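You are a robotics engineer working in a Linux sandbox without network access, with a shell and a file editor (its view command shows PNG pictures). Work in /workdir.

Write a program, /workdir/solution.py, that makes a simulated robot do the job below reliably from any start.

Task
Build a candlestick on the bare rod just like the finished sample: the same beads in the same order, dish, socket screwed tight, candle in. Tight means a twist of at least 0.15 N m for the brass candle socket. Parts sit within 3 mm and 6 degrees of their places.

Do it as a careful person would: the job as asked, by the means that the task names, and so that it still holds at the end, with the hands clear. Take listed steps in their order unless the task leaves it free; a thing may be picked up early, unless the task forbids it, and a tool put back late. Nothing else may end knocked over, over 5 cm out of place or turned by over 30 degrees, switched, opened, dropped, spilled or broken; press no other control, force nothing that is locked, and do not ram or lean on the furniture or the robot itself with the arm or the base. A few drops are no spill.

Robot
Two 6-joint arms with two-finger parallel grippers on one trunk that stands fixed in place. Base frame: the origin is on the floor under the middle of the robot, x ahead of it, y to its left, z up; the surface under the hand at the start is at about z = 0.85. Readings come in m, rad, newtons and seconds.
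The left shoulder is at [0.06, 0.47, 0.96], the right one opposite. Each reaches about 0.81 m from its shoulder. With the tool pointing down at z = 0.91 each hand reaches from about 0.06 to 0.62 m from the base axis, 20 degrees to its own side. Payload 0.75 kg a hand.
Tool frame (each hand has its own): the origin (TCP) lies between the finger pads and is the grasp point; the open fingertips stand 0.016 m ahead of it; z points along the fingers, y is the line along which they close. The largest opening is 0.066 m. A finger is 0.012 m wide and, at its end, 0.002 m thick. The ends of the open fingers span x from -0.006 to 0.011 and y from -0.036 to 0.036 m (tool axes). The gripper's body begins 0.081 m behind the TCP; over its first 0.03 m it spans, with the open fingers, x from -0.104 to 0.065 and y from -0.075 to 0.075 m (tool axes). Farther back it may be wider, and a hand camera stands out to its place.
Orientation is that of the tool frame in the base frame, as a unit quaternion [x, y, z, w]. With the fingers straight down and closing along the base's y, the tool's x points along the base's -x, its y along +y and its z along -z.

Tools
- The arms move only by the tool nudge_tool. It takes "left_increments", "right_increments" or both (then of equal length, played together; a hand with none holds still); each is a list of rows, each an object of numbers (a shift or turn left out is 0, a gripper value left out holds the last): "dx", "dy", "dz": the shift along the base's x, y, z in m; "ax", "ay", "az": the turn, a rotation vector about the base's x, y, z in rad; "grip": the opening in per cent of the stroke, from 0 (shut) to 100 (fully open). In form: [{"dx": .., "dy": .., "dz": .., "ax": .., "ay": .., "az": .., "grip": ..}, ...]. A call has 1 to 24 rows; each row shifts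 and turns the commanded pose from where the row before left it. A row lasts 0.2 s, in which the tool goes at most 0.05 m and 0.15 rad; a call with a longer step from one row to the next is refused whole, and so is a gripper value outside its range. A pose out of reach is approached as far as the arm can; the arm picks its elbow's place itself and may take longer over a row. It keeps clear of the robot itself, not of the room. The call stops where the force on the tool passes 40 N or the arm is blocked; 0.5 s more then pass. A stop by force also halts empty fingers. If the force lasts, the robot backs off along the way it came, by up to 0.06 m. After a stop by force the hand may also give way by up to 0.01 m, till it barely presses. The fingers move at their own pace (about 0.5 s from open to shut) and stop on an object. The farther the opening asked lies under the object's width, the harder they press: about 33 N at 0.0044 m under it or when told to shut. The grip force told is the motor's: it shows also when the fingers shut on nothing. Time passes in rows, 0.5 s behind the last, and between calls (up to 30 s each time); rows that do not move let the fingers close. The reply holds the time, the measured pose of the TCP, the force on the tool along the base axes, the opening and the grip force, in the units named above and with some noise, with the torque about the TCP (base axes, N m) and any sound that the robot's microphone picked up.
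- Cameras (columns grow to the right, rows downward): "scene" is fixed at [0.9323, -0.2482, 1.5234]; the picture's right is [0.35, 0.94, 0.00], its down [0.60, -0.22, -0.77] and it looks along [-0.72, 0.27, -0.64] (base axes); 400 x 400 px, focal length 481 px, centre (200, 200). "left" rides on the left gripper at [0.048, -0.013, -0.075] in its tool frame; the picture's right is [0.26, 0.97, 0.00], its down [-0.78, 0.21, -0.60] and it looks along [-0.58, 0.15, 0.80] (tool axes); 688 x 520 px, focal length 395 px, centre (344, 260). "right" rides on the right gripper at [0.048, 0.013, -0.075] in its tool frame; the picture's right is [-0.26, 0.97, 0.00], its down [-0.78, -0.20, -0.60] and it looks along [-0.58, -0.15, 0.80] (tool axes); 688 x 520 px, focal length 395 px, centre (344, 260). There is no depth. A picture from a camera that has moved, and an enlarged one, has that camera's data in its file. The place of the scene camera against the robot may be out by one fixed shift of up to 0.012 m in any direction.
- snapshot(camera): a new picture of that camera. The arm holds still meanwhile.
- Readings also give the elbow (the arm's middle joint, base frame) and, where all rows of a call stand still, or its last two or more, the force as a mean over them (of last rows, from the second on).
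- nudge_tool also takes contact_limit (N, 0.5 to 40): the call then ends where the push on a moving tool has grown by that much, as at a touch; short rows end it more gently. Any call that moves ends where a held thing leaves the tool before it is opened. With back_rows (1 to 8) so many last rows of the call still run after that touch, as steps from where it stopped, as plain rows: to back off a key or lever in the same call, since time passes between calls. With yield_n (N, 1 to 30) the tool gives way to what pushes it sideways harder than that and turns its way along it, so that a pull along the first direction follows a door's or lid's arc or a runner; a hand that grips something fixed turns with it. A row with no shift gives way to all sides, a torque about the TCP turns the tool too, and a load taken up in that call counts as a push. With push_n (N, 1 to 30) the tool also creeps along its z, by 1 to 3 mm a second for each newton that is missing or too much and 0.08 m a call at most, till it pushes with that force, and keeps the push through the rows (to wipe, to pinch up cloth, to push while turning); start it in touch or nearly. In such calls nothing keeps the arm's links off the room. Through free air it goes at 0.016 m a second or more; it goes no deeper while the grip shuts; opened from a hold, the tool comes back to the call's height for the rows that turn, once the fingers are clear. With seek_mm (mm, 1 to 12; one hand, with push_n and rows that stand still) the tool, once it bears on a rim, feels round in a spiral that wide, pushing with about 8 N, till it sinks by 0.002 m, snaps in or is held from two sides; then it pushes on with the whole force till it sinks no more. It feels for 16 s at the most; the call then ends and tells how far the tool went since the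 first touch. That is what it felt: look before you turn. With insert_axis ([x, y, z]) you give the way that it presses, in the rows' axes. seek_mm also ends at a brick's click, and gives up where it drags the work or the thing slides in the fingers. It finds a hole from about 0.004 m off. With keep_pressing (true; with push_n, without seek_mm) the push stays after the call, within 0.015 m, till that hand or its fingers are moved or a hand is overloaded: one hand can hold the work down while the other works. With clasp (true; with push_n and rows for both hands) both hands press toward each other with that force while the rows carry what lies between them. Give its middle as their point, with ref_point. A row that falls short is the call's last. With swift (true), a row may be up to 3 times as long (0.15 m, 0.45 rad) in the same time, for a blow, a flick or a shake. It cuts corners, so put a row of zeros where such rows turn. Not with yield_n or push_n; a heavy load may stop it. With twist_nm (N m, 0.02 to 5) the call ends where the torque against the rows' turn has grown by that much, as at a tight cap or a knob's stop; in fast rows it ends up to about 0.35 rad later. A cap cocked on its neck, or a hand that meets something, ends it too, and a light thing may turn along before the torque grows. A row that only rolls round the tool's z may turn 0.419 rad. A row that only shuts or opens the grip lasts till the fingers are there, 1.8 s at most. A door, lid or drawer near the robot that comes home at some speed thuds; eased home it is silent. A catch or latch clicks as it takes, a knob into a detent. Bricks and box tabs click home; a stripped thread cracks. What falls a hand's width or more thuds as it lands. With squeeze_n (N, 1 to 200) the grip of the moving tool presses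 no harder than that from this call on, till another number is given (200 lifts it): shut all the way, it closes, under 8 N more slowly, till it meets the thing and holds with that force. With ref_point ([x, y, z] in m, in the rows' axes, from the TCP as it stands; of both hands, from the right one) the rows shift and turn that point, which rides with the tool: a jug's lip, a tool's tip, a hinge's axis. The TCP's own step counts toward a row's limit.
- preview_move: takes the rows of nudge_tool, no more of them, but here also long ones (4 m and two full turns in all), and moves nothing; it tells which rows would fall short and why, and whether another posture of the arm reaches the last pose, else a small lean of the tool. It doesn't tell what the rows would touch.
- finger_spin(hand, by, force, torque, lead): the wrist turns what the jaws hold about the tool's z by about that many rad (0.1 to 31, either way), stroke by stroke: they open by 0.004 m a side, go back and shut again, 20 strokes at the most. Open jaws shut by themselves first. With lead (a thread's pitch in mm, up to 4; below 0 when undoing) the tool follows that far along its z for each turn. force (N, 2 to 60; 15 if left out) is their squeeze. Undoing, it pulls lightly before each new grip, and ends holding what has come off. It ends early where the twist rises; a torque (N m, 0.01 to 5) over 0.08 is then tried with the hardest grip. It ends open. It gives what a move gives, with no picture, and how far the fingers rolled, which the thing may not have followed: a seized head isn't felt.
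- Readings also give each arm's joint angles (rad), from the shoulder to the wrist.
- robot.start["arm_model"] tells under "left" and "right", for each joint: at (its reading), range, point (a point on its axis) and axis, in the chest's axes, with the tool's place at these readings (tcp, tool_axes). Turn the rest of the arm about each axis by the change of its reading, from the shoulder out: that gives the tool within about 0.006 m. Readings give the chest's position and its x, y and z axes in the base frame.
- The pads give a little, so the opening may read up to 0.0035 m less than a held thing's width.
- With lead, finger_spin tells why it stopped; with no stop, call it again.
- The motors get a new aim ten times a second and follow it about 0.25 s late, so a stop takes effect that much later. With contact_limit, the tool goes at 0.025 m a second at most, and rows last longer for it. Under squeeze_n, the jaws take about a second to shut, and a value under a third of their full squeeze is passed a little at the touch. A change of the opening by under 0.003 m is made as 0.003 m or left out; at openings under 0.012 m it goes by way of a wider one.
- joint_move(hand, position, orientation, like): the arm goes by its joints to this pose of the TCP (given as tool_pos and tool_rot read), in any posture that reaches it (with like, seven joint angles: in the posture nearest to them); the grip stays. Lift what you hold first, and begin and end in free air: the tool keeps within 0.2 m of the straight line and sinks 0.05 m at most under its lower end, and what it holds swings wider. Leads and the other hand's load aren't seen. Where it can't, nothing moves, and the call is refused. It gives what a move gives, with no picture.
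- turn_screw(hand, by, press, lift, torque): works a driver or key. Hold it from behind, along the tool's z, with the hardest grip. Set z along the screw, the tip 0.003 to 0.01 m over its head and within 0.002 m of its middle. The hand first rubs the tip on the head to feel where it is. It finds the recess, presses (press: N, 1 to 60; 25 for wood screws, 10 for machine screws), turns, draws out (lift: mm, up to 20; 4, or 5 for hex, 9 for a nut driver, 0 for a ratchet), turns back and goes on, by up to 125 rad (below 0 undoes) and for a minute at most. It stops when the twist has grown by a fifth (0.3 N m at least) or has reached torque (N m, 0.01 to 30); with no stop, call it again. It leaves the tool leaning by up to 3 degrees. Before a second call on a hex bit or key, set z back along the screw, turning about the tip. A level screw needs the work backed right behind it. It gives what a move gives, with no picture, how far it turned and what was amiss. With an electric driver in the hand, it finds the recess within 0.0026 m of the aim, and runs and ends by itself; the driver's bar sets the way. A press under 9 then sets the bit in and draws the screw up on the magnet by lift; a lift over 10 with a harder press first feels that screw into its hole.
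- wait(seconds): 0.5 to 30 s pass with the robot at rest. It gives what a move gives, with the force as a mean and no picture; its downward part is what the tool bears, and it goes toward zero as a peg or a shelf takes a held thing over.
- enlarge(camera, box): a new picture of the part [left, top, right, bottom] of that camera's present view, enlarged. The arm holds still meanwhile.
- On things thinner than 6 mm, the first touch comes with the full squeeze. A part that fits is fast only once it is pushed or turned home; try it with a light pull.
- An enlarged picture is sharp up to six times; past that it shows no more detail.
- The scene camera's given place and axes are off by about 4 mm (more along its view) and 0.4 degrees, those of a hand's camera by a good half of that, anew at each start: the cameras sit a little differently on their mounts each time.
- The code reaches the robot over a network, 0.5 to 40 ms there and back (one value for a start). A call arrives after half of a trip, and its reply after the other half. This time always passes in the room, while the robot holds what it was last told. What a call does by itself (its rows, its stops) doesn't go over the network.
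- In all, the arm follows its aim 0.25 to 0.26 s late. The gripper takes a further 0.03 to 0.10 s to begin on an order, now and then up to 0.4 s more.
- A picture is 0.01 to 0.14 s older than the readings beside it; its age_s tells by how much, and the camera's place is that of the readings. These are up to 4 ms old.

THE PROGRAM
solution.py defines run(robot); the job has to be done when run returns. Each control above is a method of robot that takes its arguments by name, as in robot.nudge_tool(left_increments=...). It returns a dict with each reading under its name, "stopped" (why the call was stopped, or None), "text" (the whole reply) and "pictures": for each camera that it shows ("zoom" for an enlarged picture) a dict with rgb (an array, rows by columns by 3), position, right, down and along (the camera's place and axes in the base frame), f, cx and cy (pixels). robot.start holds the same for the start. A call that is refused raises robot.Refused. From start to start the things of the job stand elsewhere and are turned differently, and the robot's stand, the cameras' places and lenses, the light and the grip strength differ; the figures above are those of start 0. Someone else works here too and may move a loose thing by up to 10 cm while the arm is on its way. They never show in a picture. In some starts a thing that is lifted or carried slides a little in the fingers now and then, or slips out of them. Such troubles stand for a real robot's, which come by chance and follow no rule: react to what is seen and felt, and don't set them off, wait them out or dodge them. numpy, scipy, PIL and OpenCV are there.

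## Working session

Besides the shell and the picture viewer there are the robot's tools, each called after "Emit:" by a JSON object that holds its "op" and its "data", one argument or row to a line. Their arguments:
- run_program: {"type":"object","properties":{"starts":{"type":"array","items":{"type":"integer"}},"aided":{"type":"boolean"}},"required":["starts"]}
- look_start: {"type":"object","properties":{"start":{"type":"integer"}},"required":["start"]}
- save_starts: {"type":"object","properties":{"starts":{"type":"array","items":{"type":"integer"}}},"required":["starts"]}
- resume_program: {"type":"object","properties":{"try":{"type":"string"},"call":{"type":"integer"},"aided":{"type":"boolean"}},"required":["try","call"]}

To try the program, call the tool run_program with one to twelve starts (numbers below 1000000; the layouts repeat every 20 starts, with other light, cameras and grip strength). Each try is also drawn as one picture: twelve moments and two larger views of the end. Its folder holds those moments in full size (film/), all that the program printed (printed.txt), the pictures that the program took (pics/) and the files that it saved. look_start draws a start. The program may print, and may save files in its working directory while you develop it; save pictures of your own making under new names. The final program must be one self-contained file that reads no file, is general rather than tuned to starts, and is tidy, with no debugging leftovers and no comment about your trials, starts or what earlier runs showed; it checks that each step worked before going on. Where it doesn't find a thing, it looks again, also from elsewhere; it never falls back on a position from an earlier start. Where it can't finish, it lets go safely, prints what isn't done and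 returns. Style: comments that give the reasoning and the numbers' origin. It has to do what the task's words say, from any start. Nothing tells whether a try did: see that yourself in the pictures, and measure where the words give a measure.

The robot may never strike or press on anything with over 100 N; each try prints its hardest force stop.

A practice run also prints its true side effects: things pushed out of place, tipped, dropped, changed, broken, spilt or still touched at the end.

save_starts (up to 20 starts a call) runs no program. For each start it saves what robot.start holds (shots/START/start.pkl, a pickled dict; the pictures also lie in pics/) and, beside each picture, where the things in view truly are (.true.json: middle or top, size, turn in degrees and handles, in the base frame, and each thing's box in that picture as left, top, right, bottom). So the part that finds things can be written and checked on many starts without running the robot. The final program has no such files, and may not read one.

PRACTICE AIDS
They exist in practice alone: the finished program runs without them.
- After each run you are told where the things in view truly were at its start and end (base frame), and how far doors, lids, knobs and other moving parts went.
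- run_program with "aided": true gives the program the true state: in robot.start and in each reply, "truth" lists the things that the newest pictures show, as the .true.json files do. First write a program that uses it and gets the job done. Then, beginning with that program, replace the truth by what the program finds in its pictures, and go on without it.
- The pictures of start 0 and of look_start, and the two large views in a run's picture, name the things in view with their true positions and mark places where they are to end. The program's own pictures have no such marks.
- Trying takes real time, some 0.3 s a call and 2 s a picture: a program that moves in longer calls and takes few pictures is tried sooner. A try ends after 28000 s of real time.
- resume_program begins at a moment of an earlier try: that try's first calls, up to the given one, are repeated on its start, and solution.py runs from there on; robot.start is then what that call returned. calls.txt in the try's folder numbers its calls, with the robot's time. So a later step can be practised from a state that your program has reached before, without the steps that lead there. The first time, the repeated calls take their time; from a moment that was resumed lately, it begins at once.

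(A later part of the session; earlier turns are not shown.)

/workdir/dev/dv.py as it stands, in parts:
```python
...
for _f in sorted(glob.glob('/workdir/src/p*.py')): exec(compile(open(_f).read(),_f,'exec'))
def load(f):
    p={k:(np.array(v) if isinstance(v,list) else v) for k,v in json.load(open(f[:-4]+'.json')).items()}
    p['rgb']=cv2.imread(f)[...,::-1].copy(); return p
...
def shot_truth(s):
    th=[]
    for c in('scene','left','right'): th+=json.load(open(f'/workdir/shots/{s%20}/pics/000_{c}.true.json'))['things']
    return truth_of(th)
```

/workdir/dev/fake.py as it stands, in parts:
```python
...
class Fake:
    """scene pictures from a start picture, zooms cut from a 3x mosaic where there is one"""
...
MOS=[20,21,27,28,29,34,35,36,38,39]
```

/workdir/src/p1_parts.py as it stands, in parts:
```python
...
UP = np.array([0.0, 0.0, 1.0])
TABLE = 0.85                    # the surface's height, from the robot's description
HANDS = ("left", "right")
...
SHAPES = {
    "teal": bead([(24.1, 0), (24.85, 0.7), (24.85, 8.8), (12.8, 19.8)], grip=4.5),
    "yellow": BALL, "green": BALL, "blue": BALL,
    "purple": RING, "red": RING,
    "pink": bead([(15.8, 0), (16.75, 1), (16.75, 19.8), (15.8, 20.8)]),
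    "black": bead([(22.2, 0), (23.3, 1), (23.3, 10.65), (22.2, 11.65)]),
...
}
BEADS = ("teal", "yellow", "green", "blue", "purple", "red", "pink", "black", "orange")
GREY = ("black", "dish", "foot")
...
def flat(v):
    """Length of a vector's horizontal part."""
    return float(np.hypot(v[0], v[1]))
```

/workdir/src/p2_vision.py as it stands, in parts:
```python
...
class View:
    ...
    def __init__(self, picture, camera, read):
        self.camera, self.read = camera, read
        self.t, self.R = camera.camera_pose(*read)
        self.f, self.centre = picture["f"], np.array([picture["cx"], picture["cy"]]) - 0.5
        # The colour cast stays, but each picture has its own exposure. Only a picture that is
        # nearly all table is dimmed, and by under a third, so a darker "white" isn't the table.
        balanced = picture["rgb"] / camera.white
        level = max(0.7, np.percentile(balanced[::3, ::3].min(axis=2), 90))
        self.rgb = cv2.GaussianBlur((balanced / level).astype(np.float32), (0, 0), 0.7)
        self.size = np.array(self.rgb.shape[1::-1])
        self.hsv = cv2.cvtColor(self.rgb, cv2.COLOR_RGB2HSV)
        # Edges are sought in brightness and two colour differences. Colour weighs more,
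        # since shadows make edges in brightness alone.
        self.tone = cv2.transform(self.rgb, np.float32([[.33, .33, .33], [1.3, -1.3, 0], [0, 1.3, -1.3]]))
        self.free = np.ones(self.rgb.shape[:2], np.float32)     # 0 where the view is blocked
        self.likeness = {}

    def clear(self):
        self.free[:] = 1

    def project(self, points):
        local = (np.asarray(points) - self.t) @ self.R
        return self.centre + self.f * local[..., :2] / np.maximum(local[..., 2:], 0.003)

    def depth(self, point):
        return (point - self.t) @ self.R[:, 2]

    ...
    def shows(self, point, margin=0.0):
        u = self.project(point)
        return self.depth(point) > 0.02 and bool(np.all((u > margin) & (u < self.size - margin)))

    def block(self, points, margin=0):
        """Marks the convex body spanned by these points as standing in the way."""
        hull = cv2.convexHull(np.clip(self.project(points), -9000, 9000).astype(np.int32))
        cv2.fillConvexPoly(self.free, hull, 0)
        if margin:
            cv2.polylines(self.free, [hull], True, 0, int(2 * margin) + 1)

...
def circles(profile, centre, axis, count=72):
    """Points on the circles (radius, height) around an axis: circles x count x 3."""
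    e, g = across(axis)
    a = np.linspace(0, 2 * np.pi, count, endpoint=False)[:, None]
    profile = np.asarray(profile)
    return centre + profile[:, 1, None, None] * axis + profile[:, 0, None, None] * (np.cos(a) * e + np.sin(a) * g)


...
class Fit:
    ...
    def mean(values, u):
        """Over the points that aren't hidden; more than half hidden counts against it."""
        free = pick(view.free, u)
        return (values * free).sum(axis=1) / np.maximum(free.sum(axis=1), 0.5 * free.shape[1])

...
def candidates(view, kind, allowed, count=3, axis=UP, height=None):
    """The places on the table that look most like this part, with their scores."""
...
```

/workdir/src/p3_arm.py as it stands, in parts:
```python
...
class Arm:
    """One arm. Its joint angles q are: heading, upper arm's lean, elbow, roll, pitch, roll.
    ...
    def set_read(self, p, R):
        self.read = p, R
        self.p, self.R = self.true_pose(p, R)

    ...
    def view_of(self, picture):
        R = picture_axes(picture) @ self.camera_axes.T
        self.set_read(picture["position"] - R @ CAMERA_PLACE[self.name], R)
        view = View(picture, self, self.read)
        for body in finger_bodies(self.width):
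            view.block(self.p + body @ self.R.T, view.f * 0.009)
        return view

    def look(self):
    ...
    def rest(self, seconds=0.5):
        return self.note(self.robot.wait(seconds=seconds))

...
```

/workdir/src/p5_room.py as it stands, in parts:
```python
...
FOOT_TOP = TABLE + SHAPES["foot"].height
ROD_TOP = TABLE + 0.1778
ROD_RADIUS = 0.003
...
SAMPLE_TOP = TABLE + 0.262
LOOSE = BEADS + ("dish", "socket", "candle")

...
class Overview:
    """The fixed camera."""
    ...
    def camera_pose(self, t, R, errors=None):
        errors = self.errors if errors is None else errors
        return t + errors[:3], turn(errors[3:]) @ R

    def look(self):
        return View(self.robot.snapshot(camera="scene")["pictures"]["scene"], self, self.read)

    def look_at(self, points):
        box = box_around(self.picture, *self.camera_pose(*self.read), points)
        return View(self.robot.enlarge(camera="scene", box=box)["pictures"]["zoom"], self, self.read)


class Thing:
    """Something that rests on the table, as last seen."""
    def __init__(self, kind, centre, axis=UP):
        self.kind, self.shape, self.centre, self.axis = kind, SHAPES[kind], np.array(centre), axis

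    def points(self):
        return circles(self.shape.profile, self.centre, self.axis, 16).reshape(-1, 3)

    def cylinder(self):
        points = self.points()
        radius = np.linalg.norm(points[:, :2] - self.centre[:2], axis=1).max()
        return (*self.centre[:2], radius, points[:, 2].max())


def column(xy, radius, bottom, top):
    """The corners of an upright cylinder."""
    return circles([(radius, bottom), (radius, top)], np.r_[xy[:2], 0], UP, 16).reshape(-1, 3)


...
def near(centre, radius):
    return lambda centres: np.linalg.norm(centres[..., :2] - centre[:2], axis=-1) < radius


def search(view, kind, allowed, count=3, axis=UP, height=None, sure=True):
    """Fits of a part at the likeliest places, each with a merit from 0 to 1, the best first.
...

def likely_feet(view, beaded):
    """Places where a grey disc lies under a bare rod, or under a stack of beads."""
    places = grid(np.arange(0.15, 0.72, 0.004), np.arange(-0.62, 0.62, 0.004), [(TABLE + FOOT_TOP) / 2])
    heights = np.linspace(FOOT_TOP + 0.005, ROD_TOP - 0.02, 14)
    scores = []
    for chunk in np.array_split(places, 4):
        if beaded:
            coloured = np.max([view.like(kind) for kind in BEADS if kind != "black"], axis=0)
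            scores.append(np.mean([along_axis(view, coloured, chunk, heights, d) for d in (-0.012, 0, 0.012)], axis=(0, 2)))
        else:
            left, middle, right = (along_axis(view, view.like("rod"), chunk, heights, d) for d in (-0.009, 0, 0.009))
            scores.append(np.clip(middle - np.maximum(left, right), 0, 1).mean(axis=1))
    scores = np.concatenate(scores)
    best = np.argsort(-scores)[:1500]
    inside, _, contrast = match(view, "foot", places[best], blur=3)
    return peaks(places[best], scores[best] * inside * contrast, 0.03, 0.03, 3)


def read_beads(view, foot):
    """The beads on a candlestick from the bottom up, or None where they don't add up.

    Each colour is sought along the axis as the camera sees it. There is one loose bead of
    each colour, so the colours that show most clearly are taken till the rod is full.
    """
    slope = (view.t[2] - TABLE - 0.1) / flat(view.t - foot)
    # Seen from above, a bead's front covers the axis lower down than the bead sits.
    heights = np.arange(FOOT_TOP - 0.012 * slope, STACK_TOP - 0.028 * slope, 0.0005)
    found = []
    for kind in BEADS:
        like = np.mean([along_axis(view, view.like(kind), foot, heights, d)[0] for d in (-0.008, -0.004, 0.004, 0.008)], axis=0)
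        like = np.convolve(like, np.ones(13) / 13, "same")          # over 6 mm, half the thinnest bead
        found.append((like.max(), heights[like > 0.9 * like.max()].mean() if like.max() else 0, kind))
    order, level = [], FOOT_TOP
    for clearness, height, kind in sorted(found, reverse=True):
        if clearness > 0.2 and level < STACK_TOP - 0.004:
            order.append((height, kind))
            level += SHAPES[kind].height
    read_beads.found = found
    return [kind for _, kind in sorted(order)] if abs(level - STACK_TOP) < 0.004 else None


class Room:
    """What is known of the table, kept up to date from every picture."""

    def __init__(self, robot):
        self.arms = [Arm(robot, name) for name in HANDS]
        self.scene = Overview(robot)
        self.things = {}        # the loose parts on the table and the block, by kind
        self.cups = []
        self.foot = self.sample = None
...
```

View /workdir/start0/pics/000_scene.png

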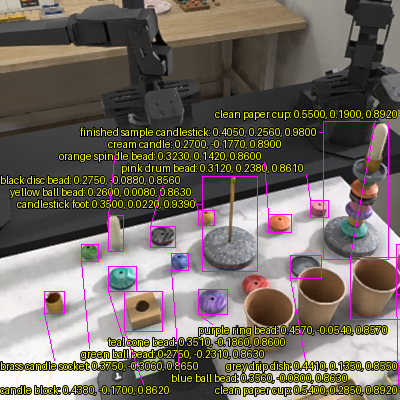

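```bash
cd /workdir; cat dev/c3.py; cat dev/e7.py
```

```text
exec(open('/workdir/dev/c1.py').read().split("if __name__")[0])
O=pickle.load(open('/workdir/dev/obs008.pkl','rb'))
CAL={}
for s,obs in O.items():
    L=pickle.load(open(f'/workdir/runs/008_start{s}/log.pkl','rb')); rb=FR(L['start']); arms={h:Arm(rb,h) for h in HANDS}
    ks=sorted({o['k'] for o in obs}); T0={o['k']:o['T'] for o in obs}
    def res(x):
        r=[]
        for i,h in enumerate(HANDS):
            a=arms[h]; e=x[19*i:19*i+19]; oo=[o for o in obs if o['h']==h]
            P=np.array([o['read'][0] for o in oo]); R=np.array([o['read'][1] for o in oo])
            a.camera_place=CAMERA_PLACE[h]+e[16:19]
            t,C=a.camera_pose(P,R,e[:16])
            X=np.array([np.r_[T0[o['k']][:2]+x[38+2*ks.index(o['k']):][:2],TABLE+SHAPES[o['k']].height/2] for o in oo])
            loc=np.einsum('ni,nij->nj',X-t,C); m=np.array([o['cam'] for o in oo])
            d=(loc[:,:2]/loc[:,2:]-m[:,:2]/m[:,2:])*395
            r+=[d.ravel()/0.3]
            r.append(e/np.r_[[.03,.01,.015,.04,.02,.04],[.0005,.002,.004,.006],[.004]*3,[.003]*3,[.002]*3])
        r.append(x[38:]/0.0004)
        return np.concatenate(r)
    x=least_squares(res,np.zeros(38+2*len(ks)),loss='soft_l1',x_scale=1e-3).x
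    x=least_squares(res,x,loss='cauchy',f_scale=1.5,x_scale=1e-3).x
    CAL[s]=dict(left=x[:19],right=x[19:38],T={k:np.r_[T0[k][:2]+x[38+2*i:][:2],TABLE+SHAPES[k].height/2] for i,k in enumerate(ks)})
    for h in HANDS: print(s,h,CAL[s][h]*1e3)
pickle.dump(CAL,open('/workdir/dev/cal008.pkl','wb'))
# fingertips
ims=[]
for s in CAL:
    L,ents=loadrun(f'/workdir/runs/008_start{s}'); rb=FR(L['start'])
    for h in HANDS:
        a=Arm(rb,h); a.errors=CAL[s][h][:16]; a.camera_place=CAMERA_PLACE[h]+CAL[s][h][16:]
        fs=[e['file'] for e in ents if e['call']=='snapshot' and e['args']['camera']==h]
        p=load(fs[0]); p['rgb']=np.percentile([load(f)['rgb'] for f in fs],85,axis=0).astype(np.uint8)
        v=a.view_of(p)
        for side in(-1,1):
            c=v.project(a.p+a.R@[0.004,side*0.034,0.016]).round().astype(int)
            im=cv2.resize(np.clip(p['rgb'][c[1]-30:c[1]+50,c[0]-40:c[0]+40]*1.5,0,255).astype(np.uint8),None,fx=4,fy=4,interpolation=cv2.INTER_CUBIC)
            for x in(-0.0022,0.0095):
                for y in(0.033,0.035):
                    u=(v.project(a.p+a.R@[x,side*y,0.016])-[c[0]-40,c[1]-30]+0.5)*4
                    cv2.circle(im,tuple(u.astype(int)),2,(255,0,0),-1)
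            ims.append(im)
sheet(ims,4,320)
def run(robot):
    import pickle
    w=400/3
    tiles=[[robot.enlarge(camera='scene',box=[x*w,y*w,(x+1)*w,(y+1)*w])['pictures']['zoom'] for x in range(3)] for y in range(3)]
    rgb=np.vstack([np.hstack([t['rgb'] for t in r]) for r in tiles])
    pickle.dump(dict(start=robot.start,pic=dict(tiles[0][0],rgb=rgb),meta=[[(t['f'],t['cx'],t['cy']) for t in r] for r in tiles]),open('mosaic.pkl','wb'))
```

```bash
cd /workdir; ls runs/008_start3 runs/008_start3/pics | head -70; cat dev/e6.py | head -80; cat dev/c1.py
```

```text
runs/008_start3:
calls.txt
film
film.png
log.pkl
pics
printed.txt
solution.py

runs/008_start3/pics:
000_left.json
000_left.png
000_right.json
000_right.png
000_scene.json
000_scene.png
012_zoom.json
012_zoom.png
013_zoom.json
013_zoom.png
014_zoom.json
014_zoom.png
015_zoom.json
015_zoom.png
016_zoom.json
016_zoom.png
017_zoom.json
017_zoom.png
018_zoom.json
018_zoom.png
019_zoom.json
019_zoom.png
020_zoom.json
020_zoom.png
021_zoom.json
021_zoom.png
022_zoom.json
022_zoom.png
023_zoom.json
023_zoom.png
024_zoom.json
024_zoom.png
025_zoom.json
025_zoom.png
035_left.json
035_left.png
046_left.json
046_left.png
056_left.json
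056_left.png
067_left.json
067_left.png
075_left.json
075_left.png
085_left.json
085_left.png
096_left.json
096_left.png
106_left.json
106_left.png
117_left.json
117_left.png
122_left.json
122_left.png
133_left.json
133_left.png
143_left.json
143_left.png
160_right.json
160_right.png
def run(robot):
    robot=Rec(robot)
    try:
        a=Arm(robot,'right'); g=np.array([.33,-.15,1.06,0.8,0.6])
        travel(a,[np.r_[a.p,a.heading()],g])
        def tag(t): robot.log[-1]['tag']=t
        for i in range(12): a.send([{'dz':0.0}]); tag('zero')
        for i in range(16): a.send([{'dz':0.00001*(-1)**i}]); tag('tiny')
        for i in range(12): a.send([{'dz':0.00001*(-1)**k} for k in range(10)]); tag('tiny10')
        for i in range(12): a.send([{'dz':0.00001*(-1)**i},{'dz':0.0},{'dz':0.0}]); tag('tiny+0')
        for i in range(14): a.send([{'dz':-0.002}]); tag('down2')
        for i in range(14): a.send([{'dz':0.002}]); tag('up2')
        for i in range(8): a.send([{'dz':-0.002}]*5,contact_limit=15); tag('down10c')
        for i in range(8): a.send([{'dz':0.002}]*5); tag('up10')
    finally: robot.save()
exec(open('/workdir/dev/dv.py').read())
import time
class FR:
    def __init__(s,start): s.start=start
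def loadrun(d):
    L=pickle.load(open(d+'/log.pkl','rb'))
    files=sorted(f for f in glob.glob(d+'/pics/*.png') if not os.path.basename(f).startswith('000'))
    ents=[e for e in L['log'] if e.get('pics')]
    assert len(files)==len(ents),(len(files),len(ents))
    for f,e in zip(files,ents): e['file']=f
    return L,ents
if __name__=='__main__':
  out={}
  for s in (3,5,10,17):
    L,ents=loadrun(f'/workdir/runs/008_start{s}')
    rb=FR(L['start']); arms={h:Arm(rb,h) for h in HANDS}
    T=truth_of(L['start']['truth']); obs=[]; ims=[]
    t0=time.time()
    for e in ents:
        T.update(truth_of(e.get('truth') or []))
        if e['call']!='snapshot': continue
        h=e['args']['camera']; a=arms[h]; p=load(e['file']); v=a.view_of(p); v.img=p['rgb'].copy()
        for k in BEADS:
            if k not in T: continue
            if not v.shows(T[k],-60): continue
            c=candidates(v,k,lambda x:np.linalg.norm(x[:,:2]-T[k][:2],axis=1)<0.06,1)
            if not c or c[0][1]<0.3: continue
            f=fit_part(v,k,c[0][0],shift=0.02,lean=0.04,reach=0.008)
            ok=f.support>0.6 and f.seen>0.55
            draw(v,k,f.centre,f.axis,(0,255,0) if ok else (255,0,0))
            if ok: obs.append(dict(h=h,n=e['n'],k=k,read=v.read,cam=(f.centre-v.t)@v.R,axis=f.axis@v.R,I=f.information,R=v.R,T=T[k].copy(),sup=f.support,seen=f.seen,score=c[0][1]))
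        ims.append(v.img)
    print(s,len(obs),time.time()-t0)
    sheet(ims,4,480,f'/workdir/dev/m{s}.png')
    out[s]=obs
  pickle.dump(out,open('/workdir/dev/obs008.pkl','wb'))
```

View /workdir/dev/m3.png

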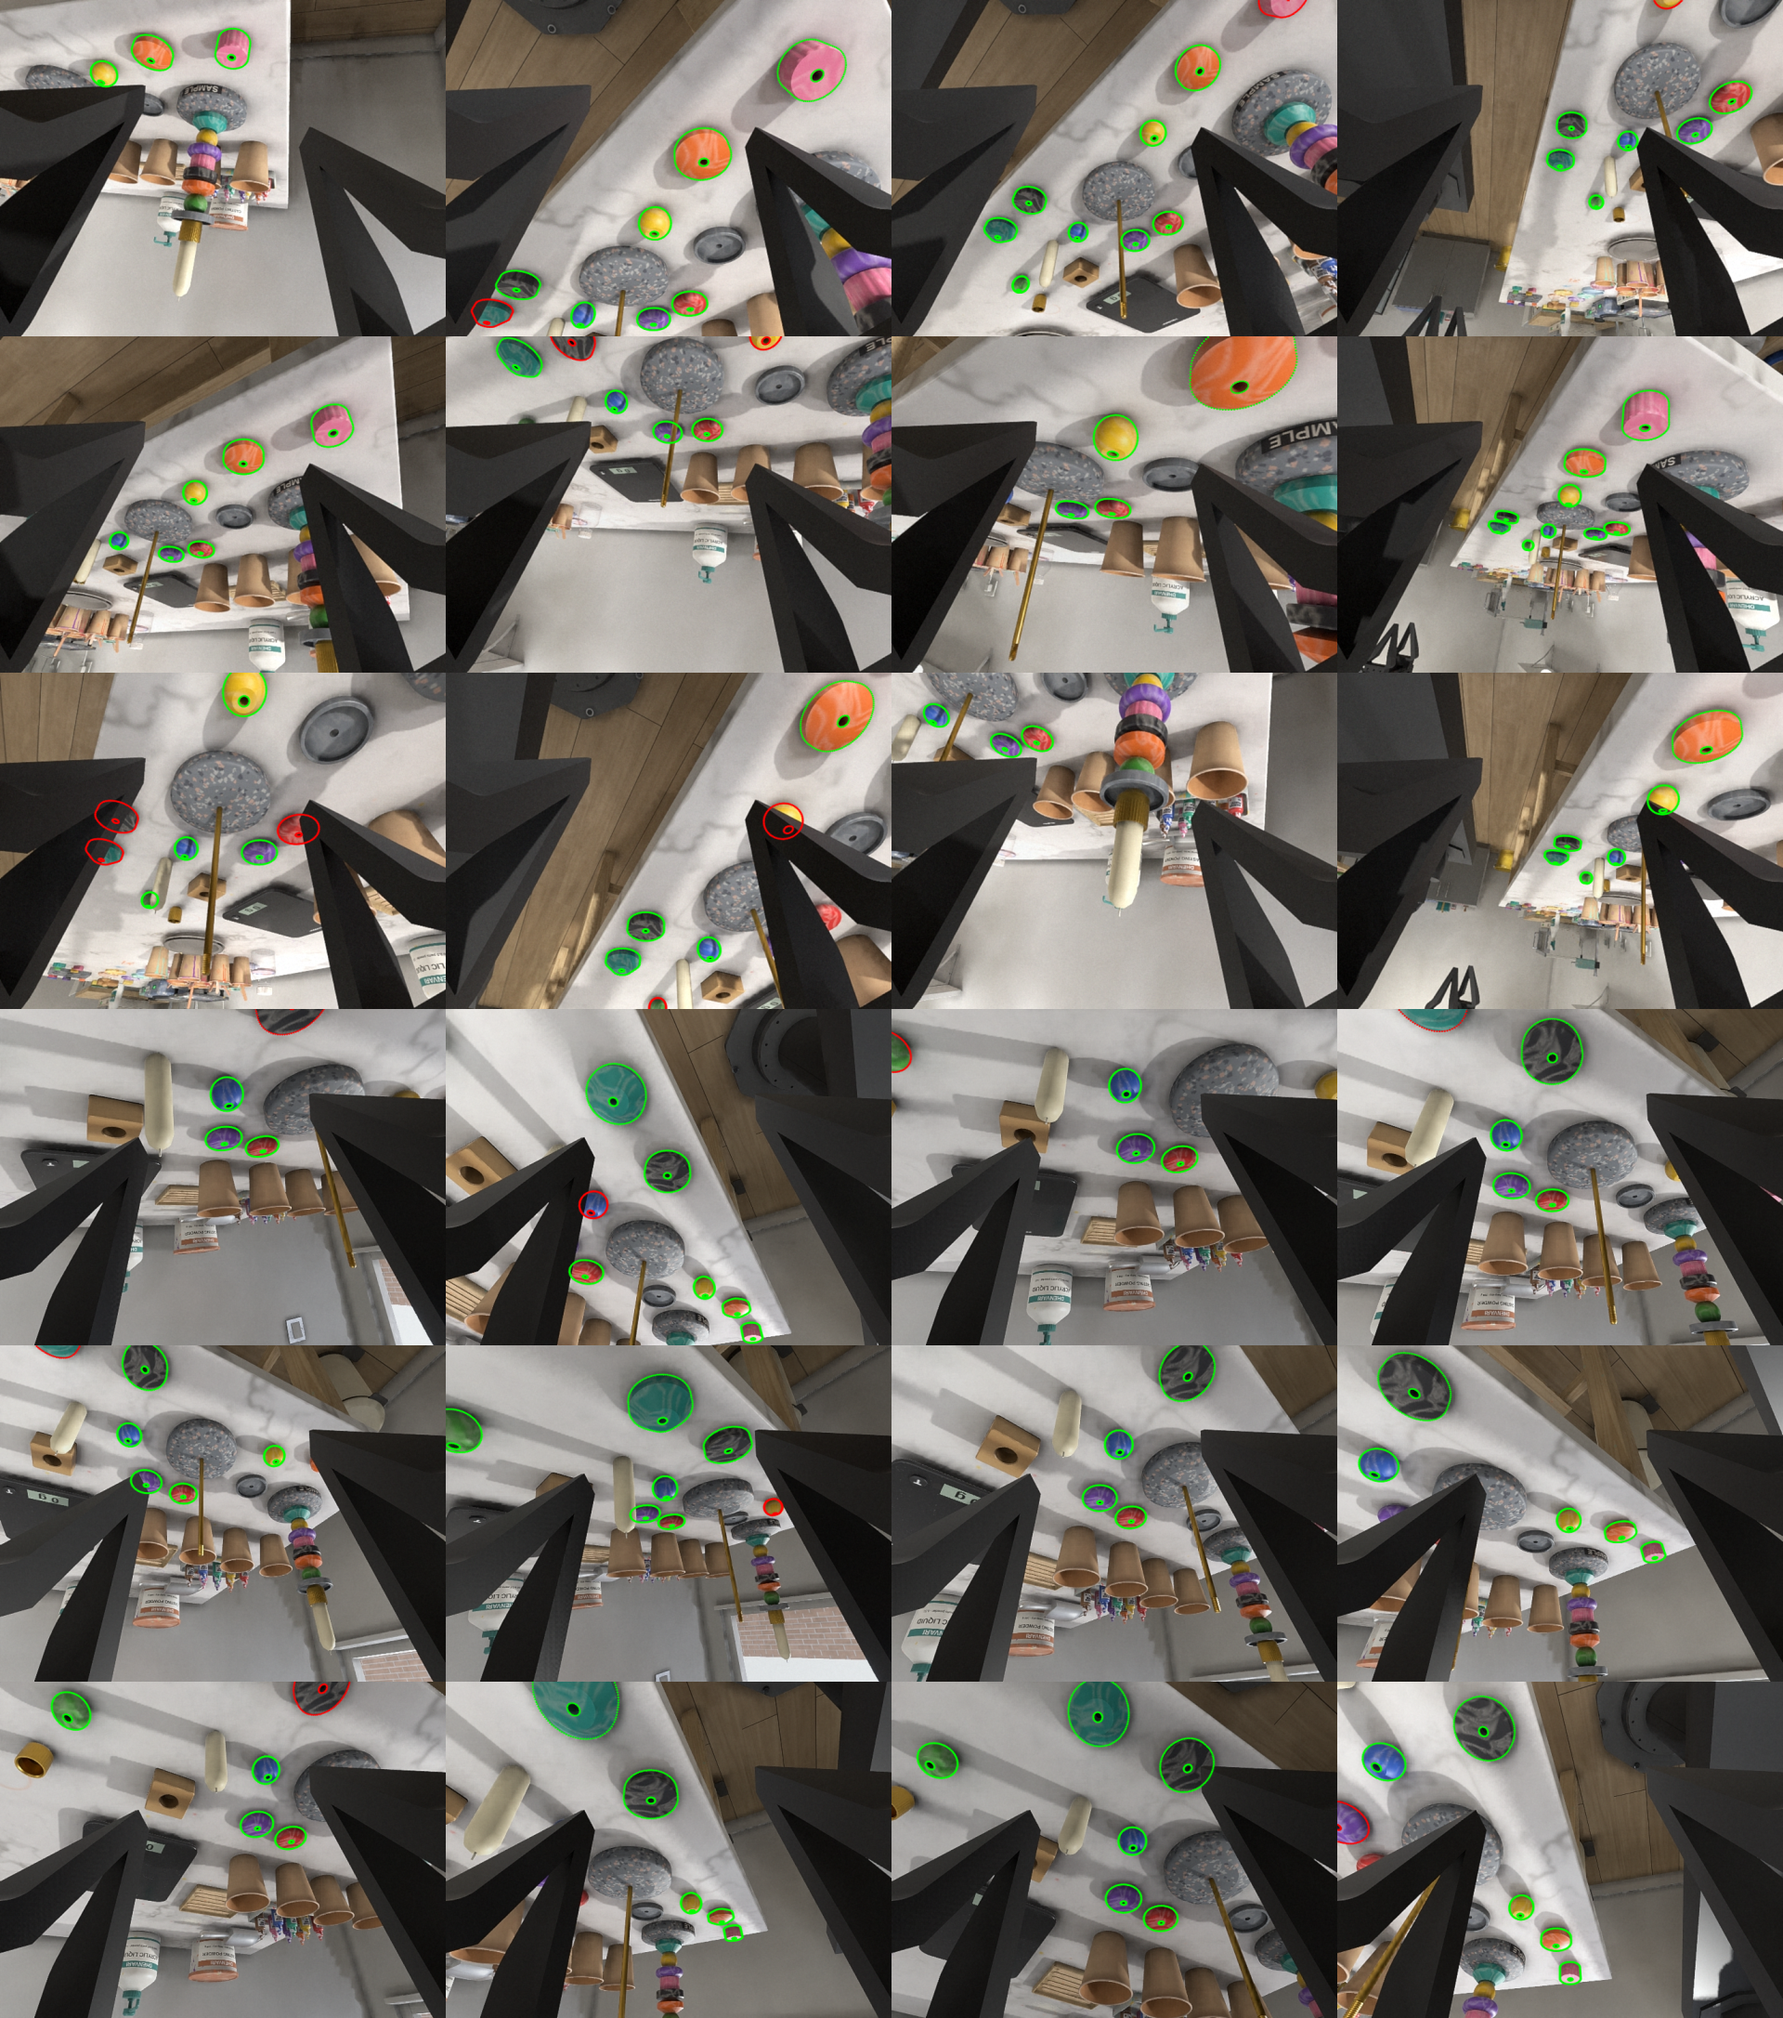

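```bash
cd /workdir; cat dev/e5.py | head -70; python3 - <<'E'
exec(open('/workdir/dev/dv.py').read())
np.set_printoptions(precision=0,suppress=True,linewidth=250)
for s in range(20):
    T=shot_truth(s)
    print(s,' '.join('%s(%d,%d)'%(k[:3],T[k][0]*1e3,T[k][1]*1e3) for k in ['foot','sample','socket','candle','dish','teal','yellow','purple','pink','black','orange','green'] if k in T))
E
```

```text
def run(robot):
    robot=Rec(robot); np.set_printoptions(precision=1,suppress=True,linewidth=200)
    try:
        arms={h:Arm(robot,h) for h in HANDS}; T=robot.truth
        cyl=[]
        for k,t in T.items():
            x,y,_=t['centre']; top=t['foot_top_z'][1]
            if k=='foot': cyl+=[(x,y,.052,.872),(x,y,.008,top)]
            elif k=='sample': cyl+=[(x,y,.052,.872),(x,y,.028,1.025),(x,y,.014,top)]
            else: cyl.append((x,y,t['size'][0]/2,top))
        cloud=hand_points(OPEN); rng=np.random.default_rng(1)
        def go(a,g):
            w=find_way(a,np.r_[a.p,a.heading()],np.array(g,float),cloud,cyl)
            if w is None: print('no way',g); return False
            s=travel(a,w); R=tool_axes(g[3],g[4]); e0=(a.p-g[:3])*1e3; r0=rotvec(a.R@R.T)*1e3; n=robot.n
            a.settle(np.array(g[:3]),R,near=0.0007,tries=6)
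            print(a.name,len(w),s,e0,r0,'->',robot.n-n,(a.p-g[:3])*1e3,rotvec(a.R@R.T)*1e3,'band',a.band*1e3)
            a.rest(); return True
        park={'left':[0.21,0.36,1.10,-0.4,0],'right':[0.23,-0.38,1.10,0.4,0]}
        for h in HANDS: go(arms[h],park[h])
        sc=robot.start['pictures']['scene']
        for k,t in T.items():
            if k in SHAPES or k=='cup0':
                c=np.array(t['centre'])
                if k=='foot': c[2]=0.86
                robot.enlarge(camera='scene',box=box_around(sc,sc['position'],picture_axes(sc),c+grid(*[(-.03,.03)]*3)*(1.4 if k in('foot','cup0') else 1))); robot.log[-1]['kind']=k
        for h,sg in(('left',1),('right',-1)):
            a=arms[h]; n=0
            while n<12:
                g=np.array([rng.uniform(.26,.45),sg*rng.uniform(-.03,.33),rng.uniform(.93,1.1),0,rng.choice([0,.3,.6])])
                g[3]=np.arctan2(*(g[:3]-a.shoulder)[1::-1])+rng.uniform(-.7,.7)
                if reach_margin(a,g)[0]<0.015 or clearance(a,g,cloud,cyl)[0]<0.035: continue
                R=tool_axes(g[3],g[4]); C=R@a.camera_axes; t=g[:3]+R@a.camera_place
                loc=(np.array([T[k]['centre'] for k in BEADS if k in T])-t)@C; u=loc[:,:2]/loc[:,2:]*395+[344,260]
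                vis=(loc[:,2]>0)&(u[:,1]>25)&(u[:,0]>30)&(u[:,0]<660)&((u[:,1]<130)|((abs(u[:,0]-344)<100)&(u[:,1]<480)))
                if vis.sum()<3: continue
                if go(a,g): a.look(); n+=1
            go(a,park[h])
    finally: robot.save()
0 foo(350,22) sam(405,256) soc(375,-306) can(270,-177) dis(441,135) tea(351,-186) yel(260,8) pur(457,-54) pin(312,238) bla(275,-88) ora(323,142) gre(275,-231)
1 foo(335,68) sam(419,311) soc(332,-234) can(282,-189) dis(433,180) tea(429,-205) yel(258,221) pur(440,-31) pin(295,290) bla(288,-30) ora(325,162) gre(378,-103)
2 foo(354,37) sam(411,256) soc(393,-266) can(313,-128) dis(444,141) tea(349,-198) yel(287,149) pur(440,-87) pin(249,225) bla(291,-69) ora(355,139) gre(302,-315)
3 foo(447,-78) sam(498,140) soc(543,-413) can(452,-246) dis(488,35) tea(366,-271) yel(405,23) pur(546,-136) pin(383,195) bla(363,-181) ora(382,104) gre(475,-380)
4 foo(320,-30) sam(404,215) soc(405,-297) can(295,-274) dis(446,101) tea(312,-348) yel(274,245) pur(471,-152) pin(379,116) bla(279,-136) ora(292,91) gre(267,-213)
5 foo(399,-13) sam(422,211) soc(382,-295) can(319,-279) dis(475,101) tea(403,-217) yel(308,111) pur(497,-132) pin(322,177) bla(321,-129) ora(379,88) gre(481,-317)
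6 foo(445,80) sam(509,310) soc(428,-162) can(398,-217) dis(534,193) tea(427,-100) yel(359,53) pur(376,204) pin(407,274) bla(397,-26) ora(448,189) gre(544,-250)
7 foo(406,-45) sam(450,166) soc(329,-458) can(454,-429) dis(306,162) tea(357,-311) yel(399,51) pur(473,-158) pin(503,60) bla(350,-189) ora(303,-109) gre(504,-342)
8 foo(405,-32) sam(443,188) soc(371,-222) can(335,-168) dis(487,76) tea(327,-287) yel(317,106) pur(474,-134) pin(318,187) bla(303,14) ora(406,79) gre(390,-384)
9 foo(303,98) sam(405,301) soc(334,-105) can(277,-277) dis(438,200) tea(360,-174) yel(298,207) pur(421,-15) pin(290,326) bla(278,-3) ora(361,201) gre(278,-139)
10 foo(321,27) sam(408,247) soc(252,-248) can(360,-239) dis(430,116) tea(288,-163) yel(279,128) pur(442,-64) pin(278,217) bla(288,-90) ora(357,142) gre(334,-334)
11 foo(365,63) sam(428,297) soc(515,-235) can(391,-273) dis(489,170) tea(316,-132) yel(409,189) pur(511,-10) pin(331,192) bla(311,-35) ora(303,305) gre(418,-110)
12 foo(338,-23) sam(410,208) soc(448,-335) can(345,-358) dis(377,89) tea(295,-207) yel(242,-60) pur(442,-136) pin(282,209) bla(278,-131) ora(272,125) gre(363,-241)
13 foo(318,-67) sam(416,147) soc(378,-297) can(256,-374) dis(444,14) tea(291,-279) yel(304,150) pur(444,-139) pin(282,61) bla(269,-180) ora(352,42) gre(414,-363)
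14 foo(381,83) sam(460,300) soc(492,-237) can(400,-206) dis(451,187) tea(414,-270) yel(332,339) pur(483,-2) pin(333,258) bla(340,-39) ora(360,180) gre(404,-101)
15 foo(346,-37) sam(380,207) soc(339,-333) can(268,-148) dis(409,89) tea(359,-215) yel(242,91) pur(444,-110) pin(271,176) bla(250,-6) ora(309,96) gre(287,-203)
16 foo(375,-27) sam(409,193) soc(353,-232) can(456,-405) dis(479,54) tea(430,-305) yel(309,89) pur(496,-99) pin(310,205) bla(331,-137) ora(404,83) gre(332,-318)
17 foo(376,94) sam(464,295) soc(429,-182) can(515,-215) dis(485,174) tea(358,-105) yel(317,211) pur(509,-22) pin(306,324) bla(332,-30) ora(406,194) gre(343,-216)
18 foo(395,-20) sam(444,211) soc(420,-212) can(387,-317) dis(482,108) tea(353,-244) yel(310,-12) pur(480,-126) pin(314,169) bla(346,-118) ora(379,92) gre(459,-299)
19 foo(348,-32) sam(415,209) soc(345,-381) can(380,-210) dis(407,75) tea(276,-201) yel(258,-59) pur(455,-107) pin(285,213) bla(288,-130) ora(308,79) gre(449,-302)
```

```bash
cd /workdir; python3 - <<'E'
s=open('src/p5_room.py').read()
s=s.replace("    read_beads.found = found\n","")
i=s.index("class Room:")
s=s[:i]+'''class Sighting:
    """The direction in which a camera saw a thing's middle."""

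    def __init__(self, view, thing, fit):
        self.camera, self.read, self.thing = view.camera, view.read, thing
        local = (fit.centre - view.t) @ view.R
        self.bearing = local[:2] / local[2]
        # An outline gives its middle to a third of a pixel, and its model is good to 0.15 mm.
        self.doubt = np.hypot(0.3 / view.f, 0.00015 / local[2]) / (fit.support * fit.seen)


def calibrate(cameras, sightings):
    """Finds the errors of arms and cameras, and the things' places, that suit all sightings.

    Gauss-Newton steps, in which sightings that miss count ever less: they are mistakes, or
    the thing has been moved.
    """
    things = list(dict.fromkeys(s.thing for s in sightings))
    first = np.cumsum([0] + [len(camera.errors) for camera in cameras])
    spread = np.concatenate([camera.SPREAD for camera in cameras] + [thing.doubt for thing in things])
    for width in (100, 25, 8, 3, 2, 2):
        known = np.concatenate([camera.errors for camera in cameras] + [thing.centre - thing.guess for thing in things])
        normal, pull = np.diag(spread ** -2.0), -known / spread ** 2
        for camera, column in zip(cameras, first):
            own = [s for s in sightings if s.camera is camera]
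            if not own:
                continue
            read = [np.array(part) for part in zip(*(s.read for s in own))]
            centres, bearings, doubts = (np.array(part) for part in zip(*((s.thing.centre, s.bearing, [s.doubt]) for s in own)))

            def misses(change, shift):
                t, R = camera.camera_pose(*read, camera.errors + change)
                local = np.einsum("ni,nij->nj", centres + shift - t, R)
                return (local[:, :2] / local[:, 2:] - bearings) / doubts

            miss, slopes = misses(0, 0), np.zeros((len(own), 2, len(spread)))
            for i, change in enumerate(np.eye(len(camera.errors)) * 1e-5):
                slopes[:, :, column + i] = (misses(change, 0) - miss) / 1e-5
            places = first[-1] + 3 * np.array([things.index(s.thing) for s in own])
            for i, shift in enumerate(np.eye(3) * 1e-5):
                slopes[np.arange(len(own)), :, places + i] = (misses(0, shift) - miss) / 1e-5
            weighted = slopes / (1 + np.sum(miss ** 2, axis=1) / width ** 2)[:, None, None]
            normal += weighted.reshape(-1, len(spread)).T @ slopes.reshape(-1, len(spread))
            pull -= weighted.reshape(-1, len(spread)).T @ miss.ravel()
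            if width == 2: log_misses(camera, own, miss)  #DEV
        step = np.linalg.solve(normal, pull)
        for camera, change in zip(cameras, np.split(step, first[1:])):
            camera.errors = camera.errors + change
        for thing, shift in zip(things, step[first[-1]:].reshape(-1, 3)):
            thing.centre = thing.centre + shift


class Room:
    """What is known of the table, kept up to date from every picture."""

    def __init__(self, robot):
        self.arms = [Arm(robot, name) for name in HANDS]
        self.scene = Overview(robot)
        self.things = {}        # the loose parts on the table and the block, by kind
        self.cups = []
        self.foot = self.sample = None
        self.built = []         # the kinds on the rod, from the bottom up
        self.sightings = []

    # --- what stands in the way

    def level(self):
        """The height on which the next bead comes to rest."""
        return FOOT_TOP + sum(SHAPES[kind].height for kind in self.built if kind in BEADS)

    def candlestick(self):
        """The work so far, as cylinders."""
        if self.foot is None:
            return []
        x, y = self.foot.centre[:2]
        parts = [self.foot.cylinder(), (x, y, ROD_RADIUS, ROD_TOP), (x, y, 0.025, self.level())]
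        tops = {"dish": self.level() + 0.009, "socket": ROD_TOP + 0.032, "candle": SAMPLE_TOP}
        return parts + [(x, y, SHAPES[kind].radius, top) for kind, top in tops.items() if kind in self.built]

    def the_sample(self):
        if self.sample is None:
            return []
        x, y = self.sample.centre[:2]
        return [self.sample.cylinder(), (x, y, 0.028, ROD_TOP), (x, y, 0.014, SAMPLE_TOP)]

    def obstacles(self, without=None):
        others = [thing.cylinder() for thing in [*self.things.values(), *self.cups] if thing is not without]
        return others + self.the_sample() + ([] if without is self.foot else self.candlestick())

    def hide_arms(self, view):
        for arm in self.arms:
            for body in arm.bodies() if arm is not view.camera else ():
                view.block(body, view.f * 0.006)
        return view

    def hide_known(self, view, kind, centre=None):
        """Leaves free only what can be this kind: what other things show is theirs.

        Where the part's place is known, things behind it can't hide it.
        """
        view.clear()
        bodies = [thing.points() for thing in [*self.things.values(), *self.cups] if thing.kind != kind]
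        bodies += [column(*cylinder) for cylinder in self.the_sample() + self.candlestick()]
        for body in bodies:
            if centre is None or flat(body.mean(axis=0) - view.t) < flat(centre - view.t):
                view.block(body)
        return view

    # --- finding things with the fixed camera

    def overview(self):
        view = self.hide_arms(self.scene.look())
        view.keep()
        return view

    def close_up(self, kind, centre, axis=UP):
        view = self.hide_arms(self.scene.look_at(circles(SHAPES[kind].profile * 1.1 + [0.022, 0], centre, axis, 12)))
        view.keep()
        return view

    def find_foot(self, view, beaded, allowed=in_work_area):
        """The foot under the bare rod or under a stack of beads, or None."""
        for centre, _ in likely_feet(view, beaded, allowed):
            close = self.close_up("foot", centre)
            close.block(column(*centre[:2], 0.02 if beaded else ROD_RADIUS, ROD_TOP, FOOT_TOP))
            fits = search(close, "foot", near(centre, 0.035), 2)
            if fits and fits[0].merit > 0.3:
                return Thing("foot", fits[0].centre)
        return None

    def find_part(self, view, kind):
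        """Tries the likeliest places of the whole view in close-ups; tells whether it is found."""
        self.things.pop(kind, None)
        best = None
        for centre, _ in candidates(self.hide_known(view, kind), kind, in_work_area, 3):
            close = self.hide_known(self.close_up(kind, centre), kind, centre)
            for fit in search(close, kind, near(centre, 0.02), 1):
                log("  find", kind, fit.centre * 1e3, "merit %.2f" % fit.merit)  #DEV
                if fit.merit > (best[1].merit if best else 0.5):
                    best = close, fit
            if best and best[1].merit > 0.8:
                break
        if best:
            self.record(kind, *best)
        return bool(best)

    def find_cups(self, view):
        self.cups = []
        for centre, score in candidates(self.hide_known(view, "cup"), "cup", lambda c: c[:, 0] > 0.3, 8):
            if score > 0.3 and all(flat(centre - cup.centre) > 0.06 for cup in self.cups):
                self.cups.append(Thing("cup", centre))

    def record(self, kind, view, fit, same=0.003):
        """Notes a sighting; a thing that is farther than `same` from its place has been moved."""
        if kind not in self.things or flat(fit.centre - self.things[kind].centre) > same:
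            self.things[kind] = Thing(kind, fit.centre)
        if kind in LOOSE and fit.support > 0.6 and fit.seen > 0.55:
            self.sightings.append(Sighting(view, self.things[kind], fit))

    def survey(self):
        """Finds everything, the things with the plainest colours first."""
        view = self.overview()
        self.sample = self.find_foot(view, beaded=True)
        self.foot = self.find_foot(view, beaded=False)
        self.find_cups(view)
        for kind in LOOSE:
            self.find_part(view, kind)
        for centre, score in candidates(self.hide_known(view, "block"), "block", in_work_area, 1):
            self.things["block"] = Thing("block", centre)

    # --- looking with the hands

    def observe(self, view, kinds, rough=False):
        """Looks for known things in a hand's view, and improves the calibration by them.

        An arm that isn't calibrated yet (`rough`) may see them 60 mm off their places.
        """
        fits = {}
        for kind in kinds:
            thing = self.things.get(kind)
            if thing and thing.upright() and view.shows(thing.centre, -60 * rough):
                if not rough:
                    self.hide_known(view, kind, thing.centre)
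                for fit in search(view, kind, near(thing.centre, 0.06 if rough else 0.015), 1, sure=not rough):
                    if fit.merit > 0.55:
                        self.record(kind, view, fit, same=1 if rough else 0.005)
                        fits[kind] = fit
        calibrate([*self.arms, self.scene], self.sightings)
        for arm in self.arms:
            arm.set_read(*arm.read)
        return fits
'''
s=s.replace('''LOOSE = BEADS + ("dish", "socket", "candle")''','''LOOSE = BEADS + ("candle", "socket", "dish")''')
s=s.replace('''        self.kind, self.shape, self.centre, self.axis = kind, SHAPES[kind], np.array(centre), axis
''','''        self.kind, self.shape, self.centre, self.axis = kind, SHAPES[kind], np.array(centre), axis
        # Before it is measured: it rests on the table, but the candle may stand in its block.
        self.guess = np.r_[centre[:2], TABLE + self.shape.height / 2]
        self.doubt = [0.1, 0.1, 0.005 if kind == "candle" else 0.0001]

    def upright(self):
        return self.axis[2] > 0.98
''')
s=s.replace('''def column(xy, radius, bottom, top):
    """The corners of an upright cylinder."""
    return circles([(radius, bottom), (radius, top)], np.r_[xy[:2], 0], UP, 16).reshape(-1, 3)''','''def column(x, y, radius, top, bottom=TABLE):
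    """The corners of an upright cylinder."""
    return circles([(radius, bottom), (radius, top)], np.array([x, y, 0]), UP, 16).reshape(-1, 3)''')
s=s.replace('def likely_feet(view, beaded):','def likely_feet(view, beaded, allowed):')
s=s.replace('''    heights = np.linspace(FOOT_TOP + 0.005, ROD_TOP - 0.02, 14)
''','''    places = places[allowed(places)]
    heights = np.linspace(FOOT_TOP + 0.005, ROD_TOP - 0.02, 14)
''')
open('src/p5_room.py','w').write(s)

s=open('src/p2_vision.py').read()
s=s.replace('''        self.likeness = {}

    def clear(self):
        self.free[:] = 1
''','''        self.likeness = {}
        self.keep()

    def keep(self):
        """What is marked as blocked so far stays so."""
        self.kept = self.free.copy()

    def clear(self):
        self.free[:] = self.kept
''')
s=s.replace('''        hull = cv2.convexHull(np.clip(self.project(points), -9000, 9000).astype(np.int32))
''','''        if self.depth(points).min() < 0.005:
            return
        hull = cv2.convexHull(np.clip(self.project(points), -9000, 9000).astype(np.int32))
''')
open('src/p2_vision.py','w').write(s)

s=open('src/p3_arm.py').read()
s=s.replace('''            view.block(self.p + body @ self.R.T, view.f * 0.009)
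''','''            view.block(self.p + body @ self.R.T, view.f * 0.009)
        view.keep()
''')
open('src/p3_arm.py','w').write(s)

s=open('src/p1_parts.py').read()
s=s.replace('BEADS = ("teal", "yellow", "green", "blue", "purple", "red", "pink", "black", "orange")','BEADS = ("teal", "green", "blue", "purple", "red", "pink", "orange", "yellow", "black")')
open('src/p1_parts.py','w').write(s)
E
cat > dev/log.py <<'E'


# ---- development only
LOG=[]
def log(*a):
    with np.printoptions(precision=1,suppress=True,linewidth=200):
        LOG.append(' '.join(str(x) for x in a))
MISS={}
def log_misses(camera,own,miss):
    MISS[getattr(camera,'name','scene')]=np.linalg.norm(miss,axis=1)
E
sed -i "s#^def load(f):#exec(open('/workdir/dev/log.py').read())\ndef load(f):#" dev/dv.py
cat > dev/d4.py <<'E'
exec(open('/workdir/dev/fake.py').read())
import sys
for s in (MOS+list(range(20)) if len(sys.argv)<2 else map(int,sys.argv[1:])):
    T=shot_truth(s); rb=Fake(s); room=Room(rb); t0=time.time(); LOG.clear()
    room.survey(); o='%2d'%s
    F=dict(room.things,foot=room.foot,sample=room.sample)
    for k in LOOSE+('foot','sample','block'):
        if F.get(k) is None: o+=' MISS-'+k
        elif k in T and flat(F[k].centre-T[k])>0.025: o+=' WRONG-%s(%.0f)'%(k,1e3*flat(F[k].centre-T[k]))
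    th=[]
    for c in('scene','left','right'): th+=json.load(open(f'/workdir/shots/{s%20}/pics/000_{c}.true.json'))['things']
    cups=np.unique([t['centre'] for t in th if 'cup' in t['name']],axis=0)
    o+=' cups %d/%d '%(len(room.cups),len(cups))+' '.join('%.0f'%(1e3*min(flat(c.centre-t) for t in cups)) for c in room.cups)
    print(o,'zooms',rb.n,'%.1fs'%(time.time()-t0))
    if len(sys.argv)>1: print('\n'.join(LOG))
E
python3 dev/d4.py
```

```text
20 cups 4/2 100 193 9 8 zooms 21 1.2s
21 cups 4/1 8 96 286 187 zooms 16 1.1sTraceback (most recent call last):
  File "/workdir/dev/d4.py", line 13, in <module>
    o+=' cups %d/%d '%(len(room.cups),len(cups))+' '.join('%.0f'%(1e3*min(flat(c.centre-t) for t in cups)) for c in room.cups)
                                                 ~~~~~~~~^^^^^^^^^^^^^^^^^^^^^^^^^^^^^^^^^^^^^^^^^^^^^^^^^^^^^^^^^^^^^^^^^^^^^
  File "/workdir/dev/d4.py", line 13, in <genexpr>
    o+=' cups %d/%d '%(len(room.cups),len(cups))+' '.join('%.0f'%(1e3*min(flat(c.centre-t) for t in cups)) for c in room.cups)
                                                                      ~~~^^^^^^^^^^^^^^^^^^^^^^^^^^^^^^^^
ValueError: min() iterable argument is empty
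```

```bash
cd /workdir; sed -i "s/^    cups=np.*//; s/^    o+=' cups.*/    o+=' cups '+' '.join('%.0f,%.0f'%tuple(1e3*c.centre[:2]) for c in sorted(room.cups,key=lambda c:c.centre[1]))/" dev/d4.py; python3 dev/d4.py
```

```text
20 cups 545,-3 532,92 544,184 533,280 zooms 21 1.2s
21 cups 542,49 533,145 542,237 534,336 zooms 16 1.2s
27 MISS-dish cups 588,-100 577,-3 588,90 519,132 579,189 517,243 zooms 18 1.0s
28 MISS-dish cups 597,-51 588,47 597,139 zooms 21 1.1s
29 cups 546,55 534,151 549,254 538,340 zooms 16 1.2s
34 MISS-socket MISS-dish cups 605,48 591,142 604,234 594,334 zooms 16 1.1s
35 cups 553,-43 541,52 550,149 539,234 zooms 20 1.1s
36 MISS-teal cups 593,-48 586,47 597,149 551,223 zooms 22 1.2s
38 MISS-dish cups 596,-47 584,50 593,140 584,232 zooms 19 1.1s
39 MISS-candle cups 555,-47 543,50 551,144 545,243 504,294 zooms 23 1.2s
 0 MISS-candle MISS-socket MISS-dish cups 546,4 536,101 547,195 zooms 23 1.2s
 1 MISS-candle MISS-socket cups 551,56 541,151 548,245 496,312 zooms 25 1.2s
 2 MISS-orange MISS-dish cups 535,9 524,104 472,196 539,202 zooms 28 1.3s
 3 MISS-socket cups 645,-95 636,-3 646,93 640,207 zooms 18 1.2s
 4 MISS-candle MISS-dish cups 544,-45 535,51 547,150 zooms 26 1.2s
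 5 MISS-socket cups 598,-53 588,41 596,135 522,157 zooms 26 1.3s
 6 MISS-black cups 656,50 650,149 663,240 654,327 zooms 23 1.4s
 7 MISS-socket MISS-dish cups 593,-95 586,1 598,95 528,133 592,192 524,235 zooms 22 1.0s
 8 MISS-candle MISS-socket MISS-dish cups 598,-54 585,41 597,134 589,235 zooms 22 1.1s
 9 MISS-socket MISS-dish cups 541,54 531,155 539,244 529,340 zooms 23 1.1s
10 cups 544,-3 535,98 545,192 zooms 23 1.4s
11 MISS-candle MISS-socket cups 599,38 589,140 598,227 589,336 zooms 20 1.3s
12 MISS-candle MISS-socket cups 558,-55 546,46 557,135 544,234 zooms 18 1.3s
13 MISS-orange MISS-black MISS-candle cups 549,-99 542,-2 487,60 550,94 zooms 26 1.4s
14 MISS-socket cups 597,54 587,151 595,246 589,347 524,414 zooms 24 1.3s
15 MISS-candle MISS-socket MISS-dish cups 553,-49 539,47 547,141 537,241 zooms 27 1.4s
16 MISS-orange MISS-black MISS-socket cups 597,-57 587,42 599,142 zooms 23 1.5s
17 MISS-candle MISS-socket cups 599,47 593,141 603,238 zooms 21 1.4s
18 MISS-candle MISS-socket MISS-dish cups 596,-51 585,44 595,141 529,162 586,221 zooms 22 1.3s
19 MISS-candle MISS-socket cups 549,-48 537,50 552,142 542,243 zooms 20 1.2s
```

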